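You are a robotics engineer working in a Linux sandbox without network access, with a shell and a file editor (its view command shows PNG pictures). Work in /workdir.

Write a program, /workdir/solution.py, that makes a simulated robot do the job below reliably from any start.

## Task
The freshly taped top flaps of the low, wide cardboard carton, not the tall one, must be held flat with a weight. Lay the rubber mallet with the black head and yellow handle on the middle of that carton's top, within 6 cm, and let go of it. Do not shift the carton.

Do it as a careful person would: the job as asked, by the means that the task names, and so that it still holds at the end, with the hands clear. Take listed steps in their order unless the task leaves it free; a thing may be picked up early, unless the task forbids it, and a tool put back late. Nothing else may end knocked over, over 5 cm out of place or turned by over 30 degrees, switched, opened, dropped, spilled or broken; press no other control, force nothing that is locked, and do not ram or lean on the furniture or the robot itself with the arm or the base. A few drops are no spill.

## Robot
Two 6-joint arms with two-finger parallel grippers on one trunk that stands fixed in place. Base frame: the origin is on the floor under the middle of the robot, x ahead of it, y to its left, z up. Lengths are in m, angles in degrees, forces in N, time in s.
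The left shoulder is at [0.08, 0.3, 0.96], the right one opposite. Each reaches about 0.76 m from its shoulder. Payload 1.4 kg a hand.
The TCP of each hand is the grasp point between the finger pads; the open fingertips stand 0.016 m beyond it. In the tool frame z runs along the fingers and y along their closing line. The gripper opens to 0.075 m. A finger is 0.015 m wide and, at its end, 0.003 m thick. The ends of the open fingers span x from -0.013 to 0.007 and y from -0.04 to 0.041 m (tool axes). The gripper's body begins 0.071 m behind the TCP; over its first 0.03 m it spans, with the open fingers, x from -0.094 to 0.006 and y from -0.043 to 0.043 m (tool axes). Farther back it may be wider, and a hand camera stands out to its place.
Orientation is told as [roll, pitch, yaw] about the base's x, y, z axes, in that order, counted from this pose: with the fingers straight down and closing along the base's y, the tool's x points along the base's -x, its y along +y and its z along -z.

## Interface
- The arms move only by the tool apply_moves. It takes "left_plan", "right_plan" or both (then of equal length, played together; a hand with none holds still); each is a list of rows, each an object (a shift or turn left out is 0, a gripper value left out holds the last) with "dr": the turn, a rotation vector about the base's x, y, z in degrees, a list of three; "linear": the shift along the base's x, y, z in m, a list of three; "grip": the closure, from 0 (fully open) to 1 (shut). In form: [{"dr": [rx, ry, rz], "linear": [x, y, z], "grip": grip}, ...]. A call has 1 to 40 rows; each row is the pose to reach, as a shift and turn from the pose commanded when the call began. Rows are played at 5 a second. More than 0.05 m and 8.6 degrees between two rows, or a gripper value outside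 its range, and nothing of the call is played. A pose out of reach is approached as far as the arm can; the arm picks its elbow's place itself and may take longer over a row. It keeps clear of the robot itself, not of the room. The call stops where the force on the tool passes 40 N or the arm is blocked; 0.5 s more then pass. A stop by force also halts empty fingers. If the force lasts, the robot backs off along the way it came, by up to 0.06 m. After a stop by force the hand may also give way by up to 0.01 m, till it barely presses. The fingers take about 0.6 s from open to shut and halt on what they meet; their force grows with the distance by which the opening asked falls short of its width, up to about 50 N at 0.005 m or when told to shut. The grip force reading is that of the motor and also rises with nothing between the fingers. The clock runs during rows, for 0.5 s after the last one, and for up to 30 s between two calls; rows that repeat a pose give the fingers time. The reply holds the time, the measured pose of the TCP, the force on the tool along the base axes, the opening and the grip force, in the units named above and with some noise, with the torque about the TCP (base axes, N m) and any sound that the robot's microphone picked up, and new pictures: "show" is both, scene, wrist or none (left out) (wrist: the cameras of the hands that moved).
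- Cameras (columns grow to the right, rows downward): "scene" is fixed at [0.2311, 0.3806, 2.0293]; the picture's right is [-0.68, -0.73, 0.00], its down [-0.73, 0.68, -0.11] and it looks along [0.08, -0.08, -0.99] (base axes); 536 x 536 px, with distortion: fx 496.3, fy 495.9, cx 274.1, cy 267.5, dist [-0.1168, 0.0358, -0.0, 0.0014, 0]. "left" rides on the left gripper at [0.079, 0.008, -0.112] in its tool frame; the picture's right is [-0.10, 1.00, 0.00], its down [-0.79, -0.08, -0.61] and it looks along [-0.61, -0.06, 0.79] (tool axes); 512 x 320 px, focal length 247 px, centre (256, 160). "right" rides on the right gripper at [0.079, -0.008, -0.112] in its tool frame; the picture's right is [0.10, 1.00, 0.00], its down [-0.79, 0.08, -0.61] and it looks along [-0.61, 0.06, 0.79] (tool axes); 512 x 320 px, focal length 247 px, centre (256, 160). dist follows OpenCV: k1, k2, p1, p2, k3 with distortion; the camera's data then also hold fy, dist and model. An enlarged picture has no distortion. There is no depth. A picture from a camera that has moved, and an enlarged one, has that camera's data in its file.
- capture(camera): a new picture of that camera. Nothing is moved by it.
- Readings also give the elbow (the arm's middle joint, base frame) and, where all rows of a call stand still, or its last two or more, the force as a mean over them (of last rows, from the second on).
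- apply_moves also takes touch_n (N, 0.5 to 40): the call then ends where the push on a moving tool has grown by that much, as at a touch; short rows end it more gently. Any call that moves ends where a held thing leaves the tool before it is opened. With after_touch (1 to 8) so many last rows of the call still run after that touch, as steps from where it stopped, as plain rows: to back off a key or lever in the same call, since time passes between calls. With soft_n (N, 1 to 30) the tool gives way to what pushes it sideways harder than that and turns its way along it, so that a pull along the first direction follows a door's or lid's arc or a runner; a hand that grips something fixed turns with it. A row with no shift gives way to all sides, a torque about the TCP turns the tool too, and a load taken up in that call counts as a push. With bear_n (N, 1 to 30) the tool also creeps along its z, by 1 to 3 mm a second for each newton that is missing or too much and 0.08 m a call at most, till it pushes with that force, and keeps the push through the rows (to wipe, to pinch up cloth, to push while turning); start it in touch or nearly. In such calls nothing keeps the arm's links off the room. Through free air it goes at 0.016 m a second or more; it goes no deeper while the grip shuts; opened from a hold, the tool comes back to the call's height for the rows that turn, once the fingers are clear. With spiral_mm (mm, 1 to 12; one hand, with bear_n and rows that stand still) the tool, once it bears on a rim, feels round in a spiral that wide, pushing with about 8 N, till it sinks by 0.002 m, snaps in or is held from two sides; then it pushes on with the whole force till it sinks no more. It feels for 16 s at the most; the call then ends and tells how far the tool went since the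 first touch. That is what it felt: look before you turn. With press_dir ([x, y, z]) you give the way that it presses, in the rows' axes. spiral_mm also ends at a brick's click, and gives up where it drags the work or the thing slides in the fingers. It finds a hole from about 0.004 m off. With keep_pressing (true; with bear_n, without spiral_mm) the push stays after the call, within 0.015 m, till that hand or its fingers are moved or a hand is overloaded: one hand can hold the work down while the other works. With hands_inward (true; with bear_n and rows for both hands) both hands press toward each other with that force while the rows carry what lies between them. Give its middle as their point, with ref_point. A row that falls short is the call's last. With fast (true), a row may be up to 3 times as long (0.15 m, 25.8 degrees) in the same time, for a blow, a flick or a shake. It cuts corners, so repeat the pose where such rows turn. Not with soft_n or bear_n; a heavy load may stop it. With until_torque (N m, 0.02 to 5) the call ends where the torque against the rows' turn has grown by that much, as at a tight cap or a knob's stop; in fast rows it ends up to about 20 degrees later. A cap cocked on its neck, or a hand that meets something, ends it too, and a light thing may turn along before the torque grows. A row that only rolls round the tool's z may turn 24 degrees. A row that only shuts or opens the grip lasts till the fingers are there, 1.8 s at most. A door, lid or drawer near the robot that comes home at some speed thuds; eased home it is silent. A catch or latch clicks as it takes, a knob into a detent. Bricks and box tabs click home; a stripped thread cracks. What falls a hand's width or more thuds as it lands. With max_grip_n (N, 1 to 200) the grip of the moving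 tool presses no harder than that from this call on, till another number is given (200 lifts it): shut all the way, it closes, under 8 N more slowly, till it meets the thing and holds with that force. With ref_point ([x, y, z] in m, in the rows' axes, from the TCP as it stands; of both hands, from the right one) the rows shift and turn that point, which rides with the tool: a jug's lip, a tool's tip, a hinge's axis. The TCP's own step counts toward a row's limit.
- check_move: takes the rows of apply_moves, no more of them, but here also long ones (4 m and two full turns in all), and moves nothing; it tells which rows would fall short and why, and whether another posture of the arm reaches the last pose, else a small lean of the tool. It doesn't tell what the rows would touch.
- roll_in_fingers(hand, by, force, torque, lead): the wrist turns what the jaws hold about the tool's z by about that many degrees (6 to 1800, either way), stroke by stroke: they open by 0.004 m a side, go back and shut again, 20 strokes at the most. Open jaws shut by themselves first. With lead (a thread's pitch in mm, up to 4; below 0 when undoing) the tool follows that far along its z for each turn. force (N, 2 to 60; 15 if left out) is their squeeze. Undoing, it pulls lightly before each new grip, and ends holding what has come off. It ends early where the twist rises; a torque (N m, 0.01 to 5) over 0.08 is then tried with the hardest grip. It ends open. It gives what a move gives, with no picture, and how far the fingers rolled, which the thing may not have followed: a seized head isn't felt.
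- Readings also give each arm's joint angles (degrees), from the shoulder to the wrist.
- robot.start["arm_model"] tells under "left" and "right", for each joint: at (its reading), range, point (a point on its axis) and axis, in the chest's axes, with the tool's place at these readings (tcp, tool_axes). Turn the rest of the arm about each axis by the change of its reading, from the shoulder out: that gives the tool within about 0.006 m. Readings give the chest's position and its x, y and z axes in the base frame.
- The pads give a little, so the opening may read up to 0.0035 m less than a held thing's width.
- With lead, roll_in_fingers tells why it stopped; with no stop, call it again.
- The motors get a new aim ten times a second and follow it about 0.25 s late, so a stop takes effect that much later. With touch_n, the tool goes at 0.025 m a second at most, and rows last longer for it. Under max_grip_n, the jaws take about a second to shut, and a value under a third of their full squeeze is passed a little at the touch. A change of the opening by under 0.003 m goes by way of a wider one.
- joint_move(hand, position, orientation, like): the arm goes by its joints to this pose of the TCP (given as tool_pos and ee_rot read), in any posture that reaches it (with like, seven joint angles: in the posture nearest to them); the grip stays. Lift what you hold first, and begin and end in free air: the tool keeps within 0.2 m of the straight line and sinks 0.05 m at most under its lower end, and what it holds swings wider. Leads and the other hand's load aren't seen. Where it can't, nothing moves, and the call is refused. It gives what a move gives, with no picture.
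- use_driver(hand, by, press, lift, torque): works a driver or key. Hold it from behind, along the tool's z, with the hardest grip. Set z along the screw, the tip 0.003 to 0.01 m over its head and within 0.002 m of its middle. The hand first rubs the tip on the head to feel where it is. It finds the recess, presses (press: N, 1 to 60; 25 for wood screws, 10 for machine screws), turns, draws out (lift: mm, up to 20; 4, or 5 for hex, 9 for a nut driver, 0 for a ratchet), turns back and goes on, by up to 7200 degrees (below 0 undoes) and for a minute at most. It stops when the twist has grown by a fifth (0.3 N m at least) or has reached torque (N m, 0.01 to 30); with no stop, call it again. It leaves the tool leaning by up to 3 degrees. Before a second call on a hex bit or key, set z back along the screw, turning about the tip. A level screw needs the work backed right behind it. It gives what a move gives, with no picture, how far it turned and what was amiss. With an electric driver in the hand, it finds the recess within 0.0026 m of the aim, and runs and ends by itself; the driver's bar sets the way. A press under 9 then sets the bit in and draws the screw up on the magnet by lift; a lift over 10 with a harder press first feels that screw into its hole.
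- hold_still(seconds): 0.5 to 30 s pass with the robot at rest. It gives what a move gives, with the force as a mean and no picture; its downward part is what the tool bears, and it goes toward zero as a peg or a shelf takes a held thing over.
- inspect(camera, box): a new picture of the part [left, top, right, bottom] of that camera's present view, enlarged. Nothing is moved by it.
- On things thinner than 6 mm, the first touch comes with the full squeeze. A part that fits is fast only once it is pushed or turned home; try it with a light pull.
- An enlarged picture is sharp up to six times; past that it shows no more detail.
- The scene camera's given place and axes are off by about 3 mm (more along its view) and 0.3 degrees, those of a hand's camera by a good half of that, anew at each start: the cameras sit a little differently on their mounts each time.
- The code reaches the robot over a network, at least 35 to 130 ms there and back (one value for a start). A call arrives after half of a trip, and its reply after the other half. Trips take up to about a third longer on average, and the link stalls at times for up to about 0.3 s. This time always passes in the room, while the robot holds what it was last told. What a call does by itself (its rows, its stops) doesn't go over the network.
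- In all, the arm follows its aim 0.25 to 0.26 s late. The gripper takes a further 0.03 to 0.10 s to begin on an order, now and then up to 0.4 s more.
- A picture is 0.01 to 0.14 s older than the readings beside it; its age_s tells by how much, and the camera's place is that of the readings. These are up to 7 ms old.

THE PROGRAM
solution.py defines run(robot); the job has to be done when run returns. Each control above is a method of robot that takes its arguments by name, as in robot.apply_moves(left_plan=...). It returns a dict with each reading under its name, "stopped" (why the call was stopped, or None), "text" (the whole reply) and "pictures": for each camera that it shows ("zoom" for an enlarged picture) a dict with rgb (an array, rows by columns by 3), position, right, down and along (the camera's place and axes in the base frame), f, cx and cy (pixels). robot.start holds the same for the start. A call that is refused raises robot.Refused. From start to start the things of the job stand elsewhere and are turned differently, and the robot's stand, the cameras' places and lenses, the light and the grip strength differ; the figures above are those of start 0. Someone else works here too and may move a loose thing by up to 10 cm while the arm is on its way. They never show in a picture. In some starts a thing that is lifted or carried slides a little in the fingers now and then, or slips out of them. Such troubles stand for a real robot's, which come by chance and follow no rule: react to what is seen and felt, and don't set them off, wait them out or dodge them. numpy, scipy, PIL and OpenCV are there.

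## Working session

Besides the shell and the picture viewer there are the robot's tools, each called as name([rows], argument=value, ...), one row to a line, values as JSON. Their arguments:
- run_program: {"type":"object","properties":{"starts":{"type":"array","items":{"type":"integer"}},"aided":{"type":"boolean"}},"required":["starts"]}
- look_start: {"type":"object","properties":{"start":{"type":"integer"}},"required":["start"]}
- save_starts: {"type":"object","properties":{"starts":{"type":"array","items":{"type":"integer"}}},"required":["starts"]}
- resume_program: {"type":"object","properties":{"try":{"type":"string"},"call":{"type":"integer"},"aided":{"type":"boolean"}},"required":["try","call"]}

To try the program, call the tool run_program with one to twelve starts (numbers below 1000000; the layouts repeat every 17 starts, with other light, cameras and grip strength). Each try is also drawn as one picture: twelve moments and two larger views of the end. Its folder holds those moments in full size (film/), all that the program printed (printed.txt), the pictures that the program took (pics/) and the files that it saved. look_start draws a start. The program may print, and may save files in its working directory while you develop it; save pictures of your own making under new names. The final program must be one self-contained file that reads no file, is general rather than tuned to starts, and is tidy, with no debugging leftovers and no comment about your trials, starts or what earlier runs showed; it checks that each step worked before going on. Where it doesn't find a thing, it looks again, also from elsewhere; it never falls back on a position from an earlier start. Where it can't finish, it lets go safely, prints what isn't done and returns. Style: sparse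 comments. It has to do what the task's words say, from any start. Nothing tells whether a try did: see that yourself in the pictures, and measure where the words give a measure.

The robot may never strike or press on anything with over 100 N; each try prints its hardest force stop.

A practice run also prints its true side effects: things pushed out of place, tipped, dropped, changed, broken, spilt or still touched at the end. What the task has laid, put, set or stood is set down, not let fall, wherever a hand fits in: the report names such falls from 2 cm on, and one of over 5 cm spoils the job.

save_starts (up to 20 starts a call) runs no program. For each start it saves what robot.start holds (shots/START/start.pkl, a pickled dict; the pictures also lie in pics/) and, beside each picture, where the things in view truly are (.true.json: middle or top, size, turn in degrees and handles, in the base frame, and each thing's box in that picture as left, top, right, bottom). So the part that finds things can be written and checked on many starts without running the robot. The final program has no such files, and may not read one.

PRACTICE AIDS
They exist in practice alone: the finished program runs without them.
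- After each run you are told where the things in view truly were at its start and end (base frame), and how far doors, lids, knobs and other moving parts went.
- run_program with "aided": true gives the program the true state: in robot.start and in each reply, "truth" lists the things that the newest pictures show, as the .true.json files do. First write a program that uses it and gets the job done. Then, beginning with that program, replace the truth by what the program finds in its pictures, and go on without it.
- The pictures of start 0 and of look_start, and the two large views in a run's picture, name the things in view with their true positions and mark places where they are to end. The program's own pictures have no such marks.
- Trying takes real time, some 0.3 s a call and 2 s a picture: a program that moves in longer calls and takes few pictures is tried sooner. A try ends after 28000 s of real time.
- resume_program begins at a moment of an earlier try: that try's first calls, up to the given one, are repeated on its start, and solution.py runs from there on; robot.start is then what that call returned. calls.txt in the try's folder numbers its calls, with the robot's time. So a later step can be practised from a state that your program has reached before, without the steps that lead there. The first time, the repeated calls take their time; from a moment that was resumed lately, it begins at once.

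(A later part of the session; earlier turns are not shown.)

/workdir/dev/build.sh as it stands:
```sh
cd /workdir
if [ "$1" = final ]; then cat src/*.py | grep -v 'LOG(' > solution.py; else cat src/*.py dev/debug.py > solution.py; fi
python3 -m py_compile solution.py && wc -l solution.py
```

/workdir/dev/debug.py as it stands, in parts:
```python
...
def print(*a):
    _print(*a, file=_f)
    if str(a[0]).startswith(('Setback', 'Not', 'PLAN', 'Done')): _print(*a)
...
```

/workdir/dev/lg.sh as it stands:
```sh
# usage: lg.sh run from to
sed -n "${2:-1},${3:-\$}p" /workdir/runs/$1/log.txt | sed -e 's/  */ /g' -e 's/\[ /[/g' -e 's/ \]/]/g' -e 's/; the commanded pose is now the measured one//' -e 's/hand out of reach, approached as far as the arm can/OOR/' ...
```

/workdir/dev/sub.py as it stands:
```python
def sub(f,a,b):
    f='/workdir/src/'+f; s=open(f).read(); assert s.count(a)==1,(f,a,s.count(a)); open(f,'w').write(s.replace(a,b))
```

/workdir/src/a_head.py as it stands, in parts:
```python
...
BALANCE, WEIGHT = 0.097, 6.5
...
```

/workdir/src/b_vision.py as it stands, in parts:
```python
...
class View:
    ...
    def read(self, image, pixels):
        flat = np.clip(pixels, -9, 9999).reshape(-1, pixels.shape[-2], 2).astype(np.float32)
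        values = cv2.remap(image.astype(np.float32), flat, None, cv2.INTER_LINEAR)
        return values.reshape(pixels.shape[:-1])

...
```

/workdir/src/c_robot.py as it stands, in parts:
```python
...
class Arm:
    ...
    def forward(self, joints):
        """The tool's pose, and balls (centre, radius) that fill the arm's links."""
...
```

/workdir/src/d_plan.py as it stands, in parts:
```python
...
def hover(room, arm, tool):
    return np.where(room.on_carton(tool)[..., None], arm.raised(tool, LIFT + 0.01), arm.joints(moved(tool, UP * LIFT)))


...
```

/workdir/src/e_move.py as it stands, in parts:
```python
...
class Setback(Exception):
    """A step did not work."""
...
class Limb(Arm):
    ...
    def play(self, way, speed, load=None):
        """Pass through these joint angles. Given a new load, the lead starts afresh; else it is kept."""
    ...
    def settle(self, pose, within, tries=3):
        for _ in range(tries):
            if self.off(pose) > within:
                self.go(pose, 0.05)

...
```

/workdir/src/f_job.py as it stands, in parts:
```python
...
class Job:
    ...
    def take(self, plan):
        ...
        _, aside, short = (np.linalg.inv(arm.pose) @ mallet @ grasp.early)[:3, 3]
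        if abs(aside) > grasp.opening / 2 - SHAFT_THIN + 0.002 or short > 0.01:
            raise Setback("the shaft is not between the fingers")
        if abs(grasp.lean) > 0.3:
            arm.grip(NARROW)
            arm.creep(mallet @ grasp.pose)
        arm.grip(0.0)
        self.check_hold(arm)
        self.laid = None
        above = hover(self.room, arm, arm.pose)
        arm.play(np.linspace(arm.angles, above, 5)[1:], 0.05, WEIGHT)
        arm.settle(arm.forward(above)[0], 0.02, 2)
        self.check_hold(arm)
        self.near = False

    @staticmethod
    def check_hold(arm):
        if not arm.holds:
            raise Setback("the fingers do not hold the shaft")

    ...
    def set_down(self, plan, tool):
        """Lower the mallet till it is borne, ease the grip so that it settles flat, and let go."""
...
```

```bash
cd /workdir && cat > dev/gaps.py <<'EOF'
import re,glob,sys
for f in sorted(sum([glob.glob(f'runs/{a}*/log.txt') for a in sys.argv[1:]],[])):
    seq=[];plan=''
    for l in open(f):
        if l.startswith('PLAN'):
            if seq: print(f[5:16],plan,' '.join(seq))
            seq=[];plan=' '.join(l.split()[1:7])
        m=re.search(r' gap (\S+) G (\S+)',l)
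        if m and float(m.group(1))<.029: seq.append('%.1f%s'%(float(m.group(1))*1000,'' if float(m.group(2))>35 else '(%d)'%float(m.group(2)))+('!' if 'stopped' in l else ''))
    if seq: print(f[5:16],plan,' '.join(seq))
EOF
python3 dev/gaps.py 014 015 016 017 018
```

```text
014_start0/ left lean 0 tilt 28 cam-tail 22.6 0.0(33)!
014_start0/ left lean 12 tilt 28 cam-tail 23.4 23.4 23.4 23.3 23.3 23.3 23.4 23.5(6) 23.5(7)
014_start11 left lean -54 tilt -18 cam-head 20.2 20.2 19.9 19.3 19.3 19.2 19.2 19.3(7) 19.3(7)
014_start13 right lean -54 tilt -9 cam-head 20.4 20.4 20.4 20.4 20.4 20.4 20.4 20.4 19.7(4)!
014_start9/ left lean 12 tilt -28 cam-head 23.3 23.3 23.3 23.3 23.3 23.3 23.3 23.9(7) 24.0(8)
015_start1/ left lean 54 tilt 0 cam-head 19.5 19.5 19.5 19.5 19.5 19.5 19.5 20.2(8) 19.9(8)
015_start10 left lean 12 tilt -9 cam-head 22.7 22.7 22.7 22.7 22.7 22.7 22.8 22.8 23.3(8) 23.3(8)
015_start12 right lean 24 tilt 28 cam-tail 23.3 23.3 23.3 23.3 23.3 23.3 23.2 21.4(6)!
015_start14 left lean 12 tilt -9 cam-head 23.2 23.2 23.2 23.2 23.2 23.2 23.2 23.4(6) 23.4(6)
015_start14 right lean 44 tilt 0 cam-head 20.4 20.4 20.4 20.4 20.4 20.4 20.4 21.0(8) 21.0(8)
015_start15 right lean 0 tilt 28 cam-tail 22.4 22.4 22.4 22.4 22.4 22.4 22.4 22.9(7) 22.9(7)
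015_start15 left lean -54 tilt -9 cam-head 20.6 20.6 20.6 20.6 20.6 20.6 20.6 20.6 20.4(4) 20.3(4)
015_start2/ left lean -24 tilt 0 cam-head 22.6 22.6 22.6 22.6 22.6 22.6 22.6 22.7(7) 22.9(7)
015_start3/ left lean -54 tilt -18 cam-head 20.6 20.6 20.6 20.6 20.2 20.2 19.9 19.8 20.0(7) 20.0(7)
015_start4/ left lean -34 tilt -9 cam-head 22.2 22.3 22.2 22.2 22.2 22.3 22.2 22.8(7) 22.8(6)
015_start5/ right lean -54 tilt 0 cam-head 19.4 19.4 19.4 19.4 19.4 19.4 19.4 19.4 20.2(7) 20.2(7)
015_start6/ right lean 44 tilt -9 cam-head 21.2 21.2 21.2 21.2 21.2 21.2 21.2 21.2(6) 21.2(7)
015_start7/ right lean 44 tilt 18 cam-head 20.5 20.5 20.5 20.5 20.5 20.5 20.6 21.6(8) 21.6(8)
015_start8/ left lean 24 tilt 28 cam-tail 23.3 23.2 23.2 23.2 23.2 23.2 22.8 23.4(8) 23.4(8)
016_start16 right lean -44 tilt -9 cam-head 20.6 19.0(0)
016_start16 left lean -54 tilt -9 cam-head 20.0 20.0 0.3 0.3!
016_start17 left lean 0 tilt 28 cam-tail 22.3 22.3 22.3 22.3 22.3 22.3 22.3 23.1(6) 23.1(6)
016_start18 left lean 44 tilt 9 cam-head 20.3 20.3 20.3 20.3 20.3 20.3 20.3 20.5 20.6(6) 20.3(5)
016_start19 left lean 12 tilt 9 cam-head 22.7 22.7 22.2 22.2 22.2 22.2 22.2 22.8(7) 22.8(6)
016_start20 left lean -54 tilt -18 cam-head 19.9 19.9 19.9 19.9 19.9 19.7 19.4 19.3 19.7(7) 19.7(7)
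016_start21 left lean -34 tilt -9 cam-head 22.1 22.1 22.1 22.1 22.1 22.0 22.0 22.2(7) 22.2(6)
016_start22 left lean 34 tilt 0 cam-head 21.5 21.4 21.4 21.1 21.1 21.1 21.1 22.4(6) 22.4(6)
016_start23 right lean 44 tilt -9 cam-head 21.1 20.8 20.8 20.8 20.8 20.8 20.8 21.0(6) 21.0(6)
016_start24 right lean 34 tilt 28 cam-head 21.7 21.7 21.7 21.7 21.7 21.7 21.4 21.3 21.9(8) 21.8(7)
016_start25 right lean 54 tilt 0 cam-head 19.9 19.9 19.9 19.9 19.9 19.9 19.9 19.9 20.3(7) 19.7(5)
016_start26 left lean 12 tilt -28 cam-head 23.4 23.4 23.4 23.4 23.4 23.4 23.4 24.0(8) 24.0(8)
016_start27 left lean -12 tilt -9 cam-head 23.1 0.0!
016_start27 left lean 0 tilt -18 cam-head 22.2 22.2 22.2 22.2 22.2 22.2 22.2 22.2 22.8(9) 22.8(9)
017_start16 right lean -54 tilt -18 cam-head 20.3 0.3 0.3!
017_start16 left lean -54 tilt -28 cam-head 20.9 20.5 20.4! 20.1 20.1 20.1 20.1 20.2 19.9 19.8 20.2(8) 20.2(7)
017_start22 right lean -54 tilt 0 cam-head 20.2 20.2 19.8 19.0 19.0 19.0 19.0 19.0 19.8(9) 19.8(9)
017_start28 left lean -54 tilt -18 cam-head 20.5 20.5 20.5 19.9 19.9 19.9 19.9 19.9 20.1(6) 20.1(6)
017_start29 right lean 44 tilt 18 cam-head 20.7 20.8 20.8 20.8 20.4 20.4 20.4 20.4 20.6(7) 20.6(7)
017_start30 left lean 0 tilt -40 cam-head 22.9 22.9 22.9 22.9 22.7 22.7 22.6 22.6 23.0(7) 23.0(6)
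017_start31 left lean 12 tilt 0 cam-head 22.8 22.8 22.8 22.8 22.8 22.8 22.8 22.9(6) 22.9(6)
017_start31 right lean 34 tilt 0 cam-head 21.3 21.3 21.3 21.3 21.3 21.6 21.6 22.1(7) 22.1(7) 22.1(7)
017_start32 right lean 12 tilt 28 cam-tail 23.3 0.0 0.0!
017_start32 right lean 12 tilt 28 cam-tail 23.6 0.2 0.2!
017_start32 right lean 0 tilt 28 cam-tail 22.6 0.0(26)
017_start32 right lean 0 tilt 28 cam-tail 22.8 0.1!
017_start32 right lean 0 tilt 28 cam-tail 22.6 22.7 22.7 22.7 22.7 22.7 22.7 23.1(6) 23.1(6)
017_start32 left lean -54 tilt -9 cam-head 20.3 20.3 20.3 20.3 20.2 19.6 19.5 19.5 19.6(6) 19.6(3)
017_start33 right lean -54 tilt -9 cam-head 20.1 20.1 19.1 19.2 19.2 19.2 18.9 18.9 19.2(8) 19.7(8)
017_start34 left lean 0 tilt 28 cam-tail 22.6 22.6 22.6 22.6 22.6 22.7 22.7 23.0(6) 23.0(5)
017_start35 left lean 34 tilt 18 cam-head 22.1 21.4 20.9 20.9 20.9 20.9 20.9 20.9 21.1(6) 21.1(6)
017_start36 left lean -24 tilt 0 cam-head 22.7 22.7 22.7 22.7 22.7 22.7 22.7 23.0(6) 23.0(7)
017_start37 left lean -54 tilt -18 cam-head 20.1 20.1 20.1 20.1 20.1 20.0 19.9 20.0 20.0(5) 20.1(6)
018_start38 left lean -34 tilt -9 cam-head 21.9 21.9 21.9 21.9 21.9 21.9 21.8 22.2(6) 22.2(6)
018_start39 left lean 34 tilt 0 cam-head 21.8 21.8 20.9 20.9 20.9 20.9 20.9 21.6(9) 21.6(10)
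018_start40 right lean 44 tilt -9 cam-head 20.7 20.7 20.7 20.7 20.7 20.7 20.7 21.3(7) 21.3(7)
018_start41 right lean 34 tilt 28 cam-head 22.4 0.0!
018_start41 right lean 24 tilt 28 cam-tail 23.5 24.7(0) 0.0!
018_start41 right lean 44 tilt 18 cam-head 20.5 20.5 20.5 20.5 20.5 20.5 20.5 20.9(8) 20.9(9)
018_start42 right lean 54 tilt 0 cam-head 18.9 18.9 18.5 18.5 18.5 18.5 18.5 19.2(10) 19.3(6)
018_start42 right lean 54 tilt 0 cam-head 19.0 19.0 19.0 19.0 19.0 19.0 19.0 19.3(8) 19.3(7)
018_start42 right lean 54 tilt 0 cam-head 19.0 19.0 19.0 19.0 19.0 19.0 19.0 19.5(8) 19.5(8)
018_start42 right lean 54 tilt 0 cam-head 19.0 19.0 19.0 19.0 19.0 19.0 19.0 19.4(7) 19.4(7)
018_start42 right lean 54 tilt 0 cam-head 19.2 19.2 19.2 19.2 19.2 19.2 19.2 19.6(7) 19.6(7)
018_start42 right lean 54 tilt 0 cam-head 18.9 18.9 18.9 18.9 18.9 18.9 18.9 19.3(7) 19.3(7)
018_start42 right lean 54 tilt 0 cam-head 19.9 19.9 19.9 19.9 19.9 19.9 19.9 19.9 19.9(7) 19.8(6)
018_start43 right lean -54 tilt 0 cam-head 20.0 20.0 20.0 20.0 20.0 20.0 20.0 20.0 19.6(4) 19.4(3)
018_start44 left lean -12 tilt -9 cam-head 22.8 22.8 22.8 22.6 22.6 22.6 22.6 23.0(9) 23.0(9)
018_start45 left lean -54 tilt -18 cam-head 20.2 20.2 20.2 20.2 20.2 20.2 20.5 20.5 20.4(4) 20.4(4)
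018_start46 right lean 44 tilt 18 cam-head 20.4 20.4 20.4 20.4 20.4 20.4 20.3 20.3 20.7(7) 20.4(7)
018_start47 left lean -34 tilt -18 cam-head 22.1 22.1 22.1 22.1 22.1 22.1 22.1 22.3(7) 22.7(7)
018_start48 right lean -34 tilt 28 cam-tail 22.2 22.2 22.2 22.1 22.1 22.1 22.1 22.1 22.4(7) 22.4(7)
018_start49 right lean 0 tilt 28 cam-tail 22.7 22.7 22.7 22.6 22.6 22.6 22.6 23.0(6) 23.0(6)
018_start49 left lean -54 tilt -18 cam-head 20.5 17.3 0.0!
018_start49 left lean 44 tilt -18 cam-head 20.6 23.3 23.3 23.3 23.3 23.3 23.3 23.3 24.2(8) 24.1(10)
```

```bash
cd /workdir && python3 - <<'EOF'
exec(open('dev/sub.py').read())
sub('f_job.py', '''        self.laid = None
        above = hover(self.room, arm, arm.pose)
        arm.play(np.linspace(arm.angles, above, 5)[1:], 0.05, WEIGHT)
        arm.settle(arm.forward(above)[0], 0.02, 2)
        self.check_hold(arm)
        self.near = False
''', '''        self.lift(plan)

    def lift(self, plan):
        arm, self.laid = plan.arm, None
        tool, width = arm.pose, arm.gap
        above = hover(self.room, arm, tool)
        arm.play(np.linspace(arm.angles, above, 5)[1:], 0.05, WEIGHT)
        arm.settle(arm.forward(above)[0], 0.02, 2)
        self.check_hold(arm)
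        if arm.gap < width - 0.0022:
            plan.goal = plan.mallet
            self.set_down(plan, tool)
            raise Setback("the shaft was sliding out of the fingers")
        self.near = False
''')
EOF
sh dev/build.sh
```

```text
1233 solution.py
```

run_program(starts=[42,50,51,52,53,54,55,56,49,16], aided=true)

```text
start 42: the program ran to its end; ended at 151 s after 60 calls; force stops 0; side effects: none; picture: runs/019_start42/film.png
truly, at the start (base frame, m): rubber mallet middle [0.389, 0.016, 0.818], turned -42.0 degrees; carton middle [0.62, 0.176, 0.859], turned 149.0 degrees; tape measure middle [0.652, -0.158, 0.823], turned -135.0 degrees
truly, at the end (base frame, m): rubber mallet middle [0.58, 0.154, 0.94], turned -62.0 degrees; carton middle [0.62, 0.176, 0.859], turned 149.0 degrees; tape measure middle [0.652, -0.158, 0.823], turned -135.0 degrees
PLAN right lean 54 tilt 0 cam-head s 0.087 cost 4.7 roll 0 [0.591 0.154 0.923] -60
Setback: stopped in row 8 (right hand): the held thing left the tool; the commanded pose is now the measured one
PLAN right lean 54 tilt 0 cam-head s 0.087 cost 5.4 roll 0 [0.591 0.154 0.923] -60
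Done: the mallet lies 4.6 cm from the middle of the low carton's top.

start 50: the program ran to its end; ended at 89 s after 39 calls; force stops 0; side effects: none; picture: runs/019_start50/film.png
truly, at the start (base frame, m): rubber mallet middle [0.487, -0.132, 0.819], turned 140.0 degrees; carton middle [0.783, 0.019, 0.859], turned 127.0 degrees; tape measure middle [0.742, -0.317, 0.823], turned -135.0 degrees
truly, at the end (base frame, m): rubber mallet middle [0.744, 0.008, 0.956], turned 140.0 degrees; carton middle [0.783, 0.019, 0.859], turned 127.0 degrees
PLAN right lean -44 tilt -18 cam-head s 0.075 cost 12.1 roll 20 [0.756 0.004 0.941] 137
Done: the mallet lies 3.9 cm from the middle of the low carton's top.

start 51: the program ran to its end; ended at 157 s after 59 calls; force stops 0; side effects: none; picture: runs/019_start51/film.png
truly, at the start (base frame, m): rubber mallet middle [0.433, 0.191, 0.819], turned -7.0 degrees; carton middle [0.404, 0.55, 0.859], turned -73.0 degrees; tape measure middle [0.655, 0.25, 0.823], turned -90.0 degrees
truly, at the end (base frame, m): rubber mallet middle [0.396, 0.519, 0.94], turned 21.0 degrees; carton middle [0.404, 0.55, 0.859], turned -73.0 degrees
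PLAN left lean 0 tilt 28 cam-tail s 0.075 cost 3.4 roll 0 [0.383 0.535 0.917] 36
Setback: the hand's camera does not show the mallet
PLAN left lean 0 tilt 28 cam-tail s 0.075 cost 4.1 roll 0 [0.383 0.535 0.917] 36
Setback: stopped in row 9 (left hand): the held thing left the tool; the commanded pose is now the measured one
PLAN left lean -24 tilt 28 cam-tail s 0.069 cost 6.2 roll 0 [0.383 0.535 0.917] 36
Done: the mallet lies 3.3 cm from the middle of the low carton's top.

start 52: the program ran to its end; ended at 91 s after 34 calls; force stops 0; side effects: none; picture: runs/019_start52/film.png
truly, at the start (base frame, m): rubber mallet middle [0.435, 0.167, 0.819], turned -99.0 degrees; carton middle [0.731, 0.089, 0.859], turned -94.0 degrees; tape measure middle [0.5, -0.171, 0.823], turned 180.0 degrees
truly, at the end (base frame, m): rubber mallet middle [0.728, 0.111, 0.956], turned -97.0 degrees; carton middle [0.731, 0.089, 0.859], turned -94.0 degrees; tape measure middle [0.5, -0.171, 0.823], turned 180.0 degrees
PLAN left lean 54 tilt 9 cam-head s 0.085 cost 5.2 roll 0 [0.731 0.109 0.914] -100
Done: the mallet lies 2.2 cm from the middle of the low carton's top.

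start 53: the program ran to its end; ended at 85 s after 40 calls; force stops 0; side effects: none; picture: runs/019_start53/film.png
truly, at the start (base frame, m): rubber mallet middle [0.477, 0.304, 0.819], turned -166.0 degrees; carton middle [0.472, 0.582, 0.859], turned -179.0 degrees
truly, at the end (base frame, m): rubber mallet middle [0.501, 0.561, 0.956], turned 158.0 degrees; carton middle [0.472, 0.582, 0.859], turned -179.0 degrees
PLAN left lean -24 tilt 0 cam-head s 0.087 cost 1.8 roll 0 [0.499 0.578 0.925] 160
Done: the mallet lies 3.6 cm from the middle of the low carton's top.

start 54: the program ran to its end; ended at 113 s after 45 calls; force stops 0; side effects: none; picture: runs/019_start54/film.png
truly, at the start (base frame, m): rubber mallet middle [0.559, -0.123, 0.819], turned 124.0 degrees; carton middle [0.803, 0.066, 0.859], turned -128.0 degrees; tape measure middle [0.741, -0.246, 0.823], turned -135.0 degrees
truly, at the end (base frame, m): rubber mallet middle [0.76, 0.064, 0.956], turned 82.0 degrees; carton middle [0.803, 0.066, 0.859], turned -128.0 degrees
PLAN right lean -12 tilt -18 cam-head s 0.081 cost 14.2 roll 0 [0.505 0.065 0.791] -132
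Setback: the hand's camera does not show the mallet
PLAN left lean -44 tilt -9 cam-head s 0.081 cost 13.3 roll 20 [0.767 0.06  0.937] 77
Done: the mallet lies 4.3 cm from the middle of the low carton's top.

start 55: the program ran to its end; ended at 84 s after 34 calls; force stops 0; side effects: none; picture: runs/019_start55/film.png
truly, at the start (base frame, m): rubber mallet middle [0.45, -0.069, 0.819], turned 125.0 degrees; carton middle [0.675, 0.191, 0.859], turned 52.0 degrees; tape measure middle [0.652, -0.228, 0.823], turned -135.0 degrees
truly, at the end (base frame, m): rubber mallet middle [0.666, 0.166, 0.956], turned 88.0 degrees; carton middle [0.675, 0.191, 0.859], turned 52.0 degrees; tape measure middle [0.652, -0.228, 0.823], turned -135.0 degrees
PLAN left lean -34 tilt 0 cam-head s 0.087 cost 2.4 roll 0 [0.67  0.165 0.919] 88
Done: the mallet lies 2.7 cm from the middle of the low carton's top.

start 56: the program ran to its end; ended at 95 s after 40 calls; force stops 0; side effects: none; picture: runs/019_start56/film.png
truly, at the start (base frame, m): rubber mallet middle [0.408, -0.131, 0.819], turned 149.0 degrees; carton middle [0.648, 0.077, 0.859], turned -56.0 degrees; tape measure middle [0.652, -0.298, 0.823], turned -135.0 degrees
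truly, at the end (base frame, m): rubber mallet middle [0.647, 0.1, 0.956], turned -107.0 degrees; carton middle [0.648, 0.077, 0.859], turned -56.0 degrees
PLAN left lean 34 tilt 0 cam-head s 0.087 cost 2.7 roll 0 [0.646 0.1   0.921] -108
Done: the mallet lies 2.3 cm from the middle of the low carton's top.

start 49: the program ran to its end; ended at 255 s after 118 calls; force stops 0; side effects: none; picture: runs/019_start49/film.png
truly, at the start (base frame, m): rubber mallet middle [0.489, -0.066, 0.819], turned -7.0 degrees; carton middle [0.804, 0.081, 0.859], turned -40.0 degrees; tape measure middle [0.79, -0.27, 0.823], turned -135.0 degrees
truly, at the end (base frame, m): rubber mallet middle [0.777, 0.088, 0.956], turned 92.0 degrees; carton middle [0.804, 0.081, 0.859], turned -40.0 degrees
PLAN right lean 0 tilt 28 cam-tail s 0.075 cost 14.9 roll 0 [ 0.518 -0.102  0.787] 108
Setback: stopped in row 15 (right hand): the held thing left the tool; the commanded pose is now the measured one
PLAN right lean 12 tilt 28 cam-tail s 0.073 cost 22.0 roll 0 [ 0.475 -0.102  0.787] -24
PLAN right lean -12 tilt 28 cam-tail s 0.073 cost 15.0 roll 0 [ 0.56  -0.145  0.787] 108
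PLAN left lean -54 tilt -18 cam-head s 0.075 cost 9.2 roll 10 [0.787 0.086 0.928] 92
Done: the mallet lies 2.9 cm from the middle of the low carton's top.

start 16: the program ran to its end; ended at 314 s after 151 calls; force stops 1, the hardest at 40 N; side effects: none; picture: runs/019_start16/film.png
truly, at the start (base frame, m): rubber mallet middle [0.487, -0.132, 0.819], turned 140.0 degrees; carton middle [0.783, 0.019, 0.859], turned 127.0 degrees; tape measure middle [0.742, -0.317, 0.823], turned -135.0 degrees
truly, at the end (base frame, m): rubber mallet middle [0.767, 0.016, 0.94], turned 94.0 degrees; carton middle [0.783, 0.019, 0.859], turned 127.0 degrees
PLAN right lean -54 tilt -18 cam-head s 0.075 cost 10.8 roll 9 [ 0.763 -0.004  0.921] 136
Setback: stopped in row 3 (right hand): the force on the tool passed its limit at 40 N (the readings are from after the stop); the commanded pose is now the measured one
PLAN right lean -44 tilt -18 cam-head s 0.075 cost 11.2 roll 20 [ 0.762 -0.005  0.925] 137
Setback: the shaft was sliding out of the fingers
PLAN left lean 44 tilt -18 cam-head s 0.075 cost 11.1 roll 20 [0.781 0.051 0.925] -137
Setback: something has been moved
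PLAN right lean -12 tilt 0 cam-head s 0.087 cost 11.9 roll 0 [ 0.527 -0.154  0.78 ] 108
PLAN left lean -54 tilt -9 cam-head s 0.081 cost 8.1 roll 10 [0.76  0.029 0.922] 80
Setback: stopped in row 11 (left hand): the held thing left the tool; the commanded pose is now the measured one
PLAN left lean -54 tilt -18 cam-head s 0.075 cost 8.8 roll 9 [0.76  0.014 0.921] 88
Done: the mallet lies 1.5 cm from the middle of the low carton's top.
```

```bash
cd /workdir && sh dev/lg.sh 019_start16 1 75 190; echo; sh dev/lg.sh 019_start51 1 18; echo;  sh dev/lg.sh 019_start54 1 18
```

```text
 1 t14 l n9 [-69 -72 146] [-4 -40 -14] -> [328 229 1031] [0 -40 -15] F [4 1 4] gap 0.0751 lag [0 0 0] q [-0.1 0.3 0.3 -0.4 0.1 0.1] 
 T rub [0.487, -0.132, 0.819] yaw 140.0 tilt 0 z [0.79, 0.848]
 T car [0.783, 0.019, 0.859] yaw 127.0 tilt 0 z [0.79, 0.927]
 2 t18 r n9 [-64 -45 146] [-3 -40 -10] -> [334 -347 1030] [0 -40 -10] F [1 0 0] gap 0.0749 lag [0 0 1] q [-0.1 0.4 0.3 -0.3 0. 0.3] 
 3 capture scene
ROOM carton [0.783 0.02 0.917] 127 mallet [0.483 -0.131 0.779] 140 flat
PLAN right lean -54 tilt -18 cam-head s 0.075 cost 10.8 roll 9 [0.763 -0.004 0.921] 136
 4 t28 r n2 [0 0 0] [0 0 0] -> [334 -346 1030] [1 -40 -10] F [2 0 2] gap 0.0402 lag [0 -1 1] q [-0.3 0.3 0.2 -0.2 0.1 -0.1] 
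 5 t33 r n16 [34 232 -162] [58 0 -19] -> [370 -116 872] [54 -8 -55] F [1 0 3] gap 0.0402 lag [-2 1 -2] q [0.1 -0.5 0.2 -0.5 0.4 0.4] 
 6 capture right
 SIGHT ag 0.68 y 0.98 d 0.93 shift [-4. -5. 8.] turn [-1.3 -2.9 -3.6]
 7 capture scene
 8 t36 r n6 [32 11 -22] [3 0 -4] -> [397 -106 846] [55 -4 -59] F [-2 -2 3] gap 0.0402 lag [2 2 1] q [0.2 -0.4 -0.4 -0.5 -0.1 0.4] 
 9 t37 r n2 [-9 1 -3] [0 1 1] -> [393 -104 846] [55 -4 -58] F [0 0 2] gap 0.0402 lag [-3 1 -2] q [0.2 -0.2 0.3 -0.3 0.3 0.2] 
 10 capture right
 SIGHT ag 0.68 y 0.97 d 0.89 shift [0. 0. 0.] turn [0.2 -0.2 0.1]
 11 t39 r n5 [26 9 -14] [-1 0 -1] -> [416 -94 832] [55 -4 -59] F [-1 -1 2] gap 0.0402 lag [1 1 -2] q [0.1 -0.6 -0.3 -0.1 -0.2 0.1] 
 12 t39 r n1 [-6 0 -4] [0 1 1] -> [413 -93 828] [54 -4 -58] F [-1 0 4] gap 0.0402 lag [-2 0 -3] q [0. -0.3 0.1 0. 0.3 -0.3] 
 13 capture right
 SIGHT ag 0.63 y 0.89 d 0.84 shift [-0. -1. -0.] turn [-0.7 -0.1 -0.1]
 14 t41 r n3 [11 4 -3] [1 -1 -1] -> [421 -91 823] [55 -4 -58] F [-3 -1 3] gap 0.0402 lag [1 1 0] q [0.2 -0.3 -0.2 -0.5 -0.2 0.3] 
 15 t42 r n3 [7 5 -5] [0 0 0] -> [427 -87 820] [55 -3 -58] F [-7 -5 8] gap 0.0402 lag [3 2 -2] q [0.4 -0.9 -0.8 -0.2 -0.5 0.3] 
 16 capture right
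 SIGHT ag 0.52 y 0.76 d 0.86 shift [0. -1. 0.] turn [0.1 -0.1 -0.]
 17 t44 r n2 [0 0 0] [0 0 0] -> [430 -86 821] [56 -4 -59] F [-3 -2 4] gap 0.031 lag [0 1 -3] q [0.2 -0.8 -0.3 -0.3 -0.1 0.2] 
 18 t45 r n3 [3 5 -10] [-1 1 0] -> [432 -84 816] [56 -3 -59] F [0 0 -1] gap 0.031 lag [1 5 -9] q [0.8 -1.8 -1.5 1. -0.7 0.4] stopped in row 3 (right hand): the force on the tool passed its l
Setback: stopped in row 3 (right hand): the force on the tool passed its limit at 40 N (the readings are from after the stop)
 19 t46 r n2 [0 0 0] [0 0 0] -> [435 -82 824] [58 -3 -58] F [0 -1 1] gap 0.05 lag [-4 -3 -7] q [0.1 -0.1 0. 1.9 -0.5 -0.3] 
 20 t48 r n6 [-15 -16 17] [1 -1 1] -> [418 -99 832] [57 -3 -58] F [2 2 -2] gap 0.0497 lag [-1 -1 2] q [-0.5 0.8 0.1 1. 0.8 -0.4] 
 21 t49 r n4 [-10 -16 18] [1 -1 0] -> [408 -114 851] [57 -3 -58] F [2 2 -4] gap 0.0497 lag [-1 -2 1] q [-0.3 0.6 0.3 0.3 0.3 -0.4] 
 22 t51 r n4 [-5 -7 30] [0 0 0] -> [404 -121 880] [57 -3 -58] F [2 2 -4] gap 0.0497 lag [-1 -1 2] q [-0.3 0.7 0.4 0.1 0.3 -0.2] 
 23 t55 r n15 [-69 -230 154] [-65 2 20] -> [334 -351 1032] [-1 -41 -10] F [1 1 -1] gap 0.0497 lag [-1 -2 4] q [-0.2 0.4 -0.4 0.2 -0.2 -0.3] 
 24 capture scene
ROOM carton [0.783 0.02 0.917] 127 mallet [0.483 -0.131 0.779] 140 flat
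PLAN right lean -44 tilt -18 cam-head s 0.075 cost 11.2 roll 20 [0.762 -0.005 0.925] 137
 25 t65 r n2 [0 0 0] [0 0 0] -> [334 -351 1034] [-1 -42 -10] F [2 2 0] gap 0.0409 lag [-1 -2 2] q [-0.3 0.2 -0.3 0.2 -0.1 -0.4] 
 26 t71 r n15 [39 245 -169] [52 5 -20] -> [374 -108 870] [44 -9 -52] F [-1 -2 2] gap 0.0409 lag [-2 1 -3] q [0. -0.4 0.4 -0.4 0.4 0.3] 
 27 capture right
 SIGHT ag 0.75 y 0.98 d 0.84 shift [-4. -4. 8.] turn [-1.1 -2.4 -4.]
 28 capture scene
 29 t73 r n5 [31 8 -14] [2 0 -5] -> [399 -101 852] [45 -7 -57] F [-4 -3 3] gap 0.0409 lag [4 1 2] q [-0. -0.4 -0.6 -0.3 -0.2 0.5] 
 30 capture right
 SIGHT ag 0.74 y 0.98 d 0.77 shift [-0. -1. 1.] turn [-0.4 0.1 -0.1]
 31 t74 r n4 [17 11 -20] [1 0 0] -> [417 -92 832] [46 -7 -57] F [-5 -2 3] gap 0.0409 lag [3 3 2] q [0.1 -0.3 -0.7 0. 0.2 0.3] 
 32 capture right
 SIGHT ag 0.58 y 0.97 d 0.86 shift [1. 0. 0.] turn [-0.1 -0.3 -0.]
 33 t76 r n3 [6 4 -7] [0 0 0] -> [424 -87 825] [45 -6 -57] F [-3 -2 2] gap 0.0409 lag [2 3 2] q [0. -0.3 -0.5 -0.3 0.4 0.1] 
 34 t77 r n3 [6 3 -7] [0 0 0] -> [430 -84 820] [46 -7 -57] F [-6 -2 4] gap 0.0409 lag [1 2 0] q [-0. -0.6 -0.3 -0.8 0.6 -0.2] 
 35 t78 r n1 [1 -1 -3] [0 0 0] -> [431 -83 820] [46 -7 -57] F [-4 -2 4] gap 0.0409 lag [1 1 -3] q [-0.1 -1.1 -0.3 -0.9 0.6 -0.1] 
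 36 t79 r n1 [0 -1 -3] [0 0 0] -> [432 -83 820] [46 -6 -57] F [-5 -3 6] gap 0.041 lag [0 0 -6] q [-0.1 -1.5 -0.3 -0.7 0.2 0.] 
 37 capture right
 SIGHT ag 0.48 y 0.77 d 0.83 shift [-0. -1. -1.] turn [-0.4 0.2 0.2]
 38 t80 r n2 [0 0 0] [0 0 0] -> [432 -83 816] [46 -6 -57] F [-4 -3 3] gap 0.031 lag [1 0 -3] q [-0.1 -0.8 -0.3 -0.3 0.2 -0.] 
 39 t81 r n2 [2 1 -4] [-1 0 0] -> [433 -82 816] [46 -7 -57] F [-7 -4 7] gap 0.031 lag [2 1 -7] q [0.3 -1.5 -0.6 -0.6 -0.7 0.1] 
 40 t82 r n1 [0 1 -3] [0 0 0] -> [435 -82 816] [46 -7 -57] F [-6 -6 9] gap 0.031 lag [0 2 -10] q [0.4 -2. -0.8 -0.4 -0.6 -0.1] 
 41 t83 r n2 [0 0 0] [0 0 0] -> [436 -80 814] [46 -7 -57] F [-6 -4 7] gap 0.0209 lag [-1 1 -8] q [0.4 -1.5 -0.3 -0.2 -0.6 -0.] 
 T rub [0.488, -0.131, 0.819] yaw 140.0 tilt 0 z [0.79, 0.848]
 42 t87 r n14 [20 10 102] [4 -6 0] -> [435 -82 866] [45 -7 -58] F [0 -1 -7] gap 0.0173 lag [20 13 41] q [0.1 2.3 -1.7 -3.9 1. 1.] 
 T rub [0.496, -0.121, 0.857] yaw 140.0 tilt 50 z [0.795, 0.918]
 43 t90 r n13 [-2 3 -68] [1 0 2] -> [455 -72 844] [54 -6 -58] F [-3 -3 5] gap 0.0173 lag [-2 5 -4] q [0.2 -1.2 0.1 -1.5 1.3 -0.3] 
 T rub [0.524, -0.101, 0.83] yaw 149.0 tilt 42 z [0.761, 0.899]
 44 t92 r n7 [-18 -16 -16] [-5 6 -1] -> [453 -74 845] [52 -7 -58] F [4 2 -3] gap 0.0173 lag [-19 -9 -21] q [0.1 0.2 1.2 4.9 -0.3 -0.8] 
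 T rub [0.522, -0.102, 0.831] yaw 149.0 tilt 44 z [0.761, 0.9]
 45 t93 r n1 [-1 -1 -2] [0 0 0] -> [453 -74 844] [52 -7 -58] F [4 2 -2] gap 0.0173 lag [-20 -10 -23] q [0. 0.1 1.2 5.2 -0.3 -0.9] 
 46 t94 r n5 [0 0 0] [0 0 0] -> [453 -74 844] [52 -7 -58] F [4 3 -1] gap 0.0178 lag [-20 -10 -23] q [0. 0.1 1.2 5.3 -0.3 -0.9] 
 47 t95 r n2 [4 2 7] [1 -1 0] -> [452 -75 844] [52 -7 -58] F [2 0 0] gap 0.0178 lag [-15 -6 -16] q [0.1 -0. 1. 3.3 0. -0.6] 
 T rub [0.521, -0.104, 0.83] yaw 150.0 tilt 41 z [0.762, 0.898]
 48 t96 r n2 [0 0 0] [0 0 0] -> [440 -84 828] [47 -8 -58] F [0 0 1] gap 0.0499 lag [-3 3 0] q [0.2 0.1 0.2 -0. 0.8 0.] 
 T rub [0.505, -0.122, 0.823] yaw 149.0 tilt 13 z [0.778, 0.867]
 49 t98 r n6 [-11 -18 16] [0 0 0] -> [428 -97 843] [47 -7 -58] F [5 3 -3] gap 0.05 lag [-2 -2 2] q [-0.3 0.8 0.5 0.1 0.4 -0.6] 
 T rub [0.5, -0.128, 0.819] yaw 148.0 tilt 0 z [0.79, 0.848]
 50 t100 r n4 [-12 -15 19] [0 0 0] -> [416 -112 862] [48 -8 -58] F [3 2 -2] gap 0.05 lag [-2 -2 2] q [-0.3 0.9 0.3 0.8 0.4 -0.4] 
 51 t101 r n5 [0 -4 38] [0 -1 0] -> [411 -117 895] [47 -8 -58] F [1 0 -4] gap 0.05 lag [2 0 7] q [-0.4 0.8 -0.5 0.5 0.7 -0.4] 
Setback: the shaft was sliding out of the fingers
 52 t106 r n14 [-83 -230 134] [-54 -1 25] -> [331 -347 1031] [0 -40 -10] F [1 1 -2] gap 0.05 lag [-1 -1 5] q [-0.4 0.2 -0.8 0.7 0.4 -0.6] 

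 1 t17 l n26 [-322 255 157] [24 -36 63] -> [176 552 1031] [0 -40 65] F [2 2 4] gap 0.0752 lag [-1 1 0] q [0.2 0.4 0.5 -0.6 0.2 0.] 
 T rub [0.433, 0.191, 0.819] yaw -7.0 tilt 0 z [0.79, 0.848]
 T car [0.404, 0.55, 0.859] yaw -73.0 tilt 0 z [0.79, 0.927]
 2 t21 r n9 [-70 72 147] [5 -40 14] -> [328 -228 1031] [0 -40 15] F [5 0 4] gap 0.0752 lag [0 -1 0] q [-0.1 0.6 0.6 -0.6 -0. -0.1] 
 3 capture scene
ROOM carton [0.402 0.549 0.917] 107 mallet [0.432 0.188 0.782] -7 flat
PLAN left lean 0 tilt 28 cam-tail s 0.075 cost 3.4 roll 0 [0.383 0.535 0.917] 36
 4 t33 l n2 [0 0 0] [0 0 0] -> [176 552 1031] [1 -40 65] F [3 1 2] gap 0.066 lag [-1 1 0] q [0.1 0.3 0.3 -0.4 0.1 0.1] 
 5 t40 l n26 [288 -370 -168] [-6 9 -72] -> [465 183 867] [0 -31 -6] F [-4 4 1] gap 0.066 lag [-2 -1 -4] q [-0.3 -0.5 0.2 -0.1 0.2 -0.2] 
 T rub [0.457, 0.247, 0.819] yaw -5.0 tilt 0 z [0.79, 0.848]
 6 capture left
 SIGHT ag 0.22 y 0.02 d 0.54 shift [9. 3. 1.] turn [0.8 -0.6 -0.4]
Setback: the hand's camera does not show the mallet
 7 t48 l n26 [-287 365 168] [4 -8 71] -> [179 549 1033] [0 -40 65] F [3 2 3] gap 0.066 lag [-2 -2 -2] q [0.3 0.2 0.3 0.6 -0.3 0.3] 
 8 capture scene
ROOM carton [0.402 0.549 0.917] 107 mallet [0.456 0.244 0.782] -5 flat
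PLAN left lean 0 tilt 28 cam-tail s 0.075 cost 4.1 roll 0 [0.383 0.535 0.917] 36
 9 t59 l n2 [0 0 0] [0 0 0] -> [178 548 1032] [0 -40 65] F [2 1 1] gap 0.066 lag [-2 -2 -1] q [0.3 -0.1 -0. 0.6 -0.4 0.3] 

 1 t14 l n9 [-64 45 146] [3 -40 10] -> [333 347 1030] [0 -40 10] F [4 0 4] gap 0.0748 lag [0 0 1] q [0.3 0.1 0.1 -0.2 -0.3 -0.1] 
 T rub [0.559, -0.123, 0.819] yaw 124.0 tilt 0 z [0.79, 0.848]
 T car [0.803, 0.066, 0.859] yaw -128.0 tilt 0 z [0.79, 0.927]
 2 t18 r n9 [-64 -48 147] [-3 -41 -10] -> [334 -347 1032] [0 -40 -10] F [2 0 2] gap 0.075 lag [-1 0 -1] q [-0.3 0.5 0.6 -0.5 0.4 0.] 
 3 capture scene
ROOM carton [0.804 0.064 0.928] 52 mallet [0.561 -0.126 0.791] 124 flat
PLAN right lean -12 tilt -18 cam-head s 0.081 cost 14.2 roll 0 [0.505 0.065 0.791] -132
 4 t28 r n2 [0 0 0] [0 0 0] -> [333 -347 1032] [1 -40 -10] F [2 2 1] gap 0.06 lag [0 -1 0] q [-0.1 0.4 0.5 -0.5 -0.1 0.] 
 5 t35 r n18 [157 299 -148] [24 16 -43] -> [491 -51 888] [12 -14 -59] F [-1 0 1] gap 0.06 lag [-1 3 -4] q [0.3 -1.1 -0.9 0.7 0.1 0.6] 
 T rub [0.524, -0.07, 0.819] yaw 124.0 tilt 0 z [0.79, 0.848]
 6 capture right
 SIGHT ag 0.60 y 0.90 d 0.34 shift [30. 3. -11.] turn [-0.1 -3.6 2.8]
Setback: the hand's camera does not show the mallet
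 7 t41 r n18 [-156 -300 148] [-24 -16 43] -> [335 -348 1033] [0 -40 -11] F [3 2 2] gap 0.06 lag [-1 -1 -1] q [-0.1 0.6 0.7 -0.4 0. -0.5] 
 T rub [0.507, -0.04, 0.819] yaw 125.0 tilt 0 z [0.79, 0.848]
 8 capture scene
ROOM carton [0.804 0.064 0.928] 52 mallet [0.51 -0.043 0.791] 124 flat
PLAN left lean -44 tilt -9 cam-head s 0.081 cost 13.3 roll 20 [0.767 0.06 0.937] 77
```

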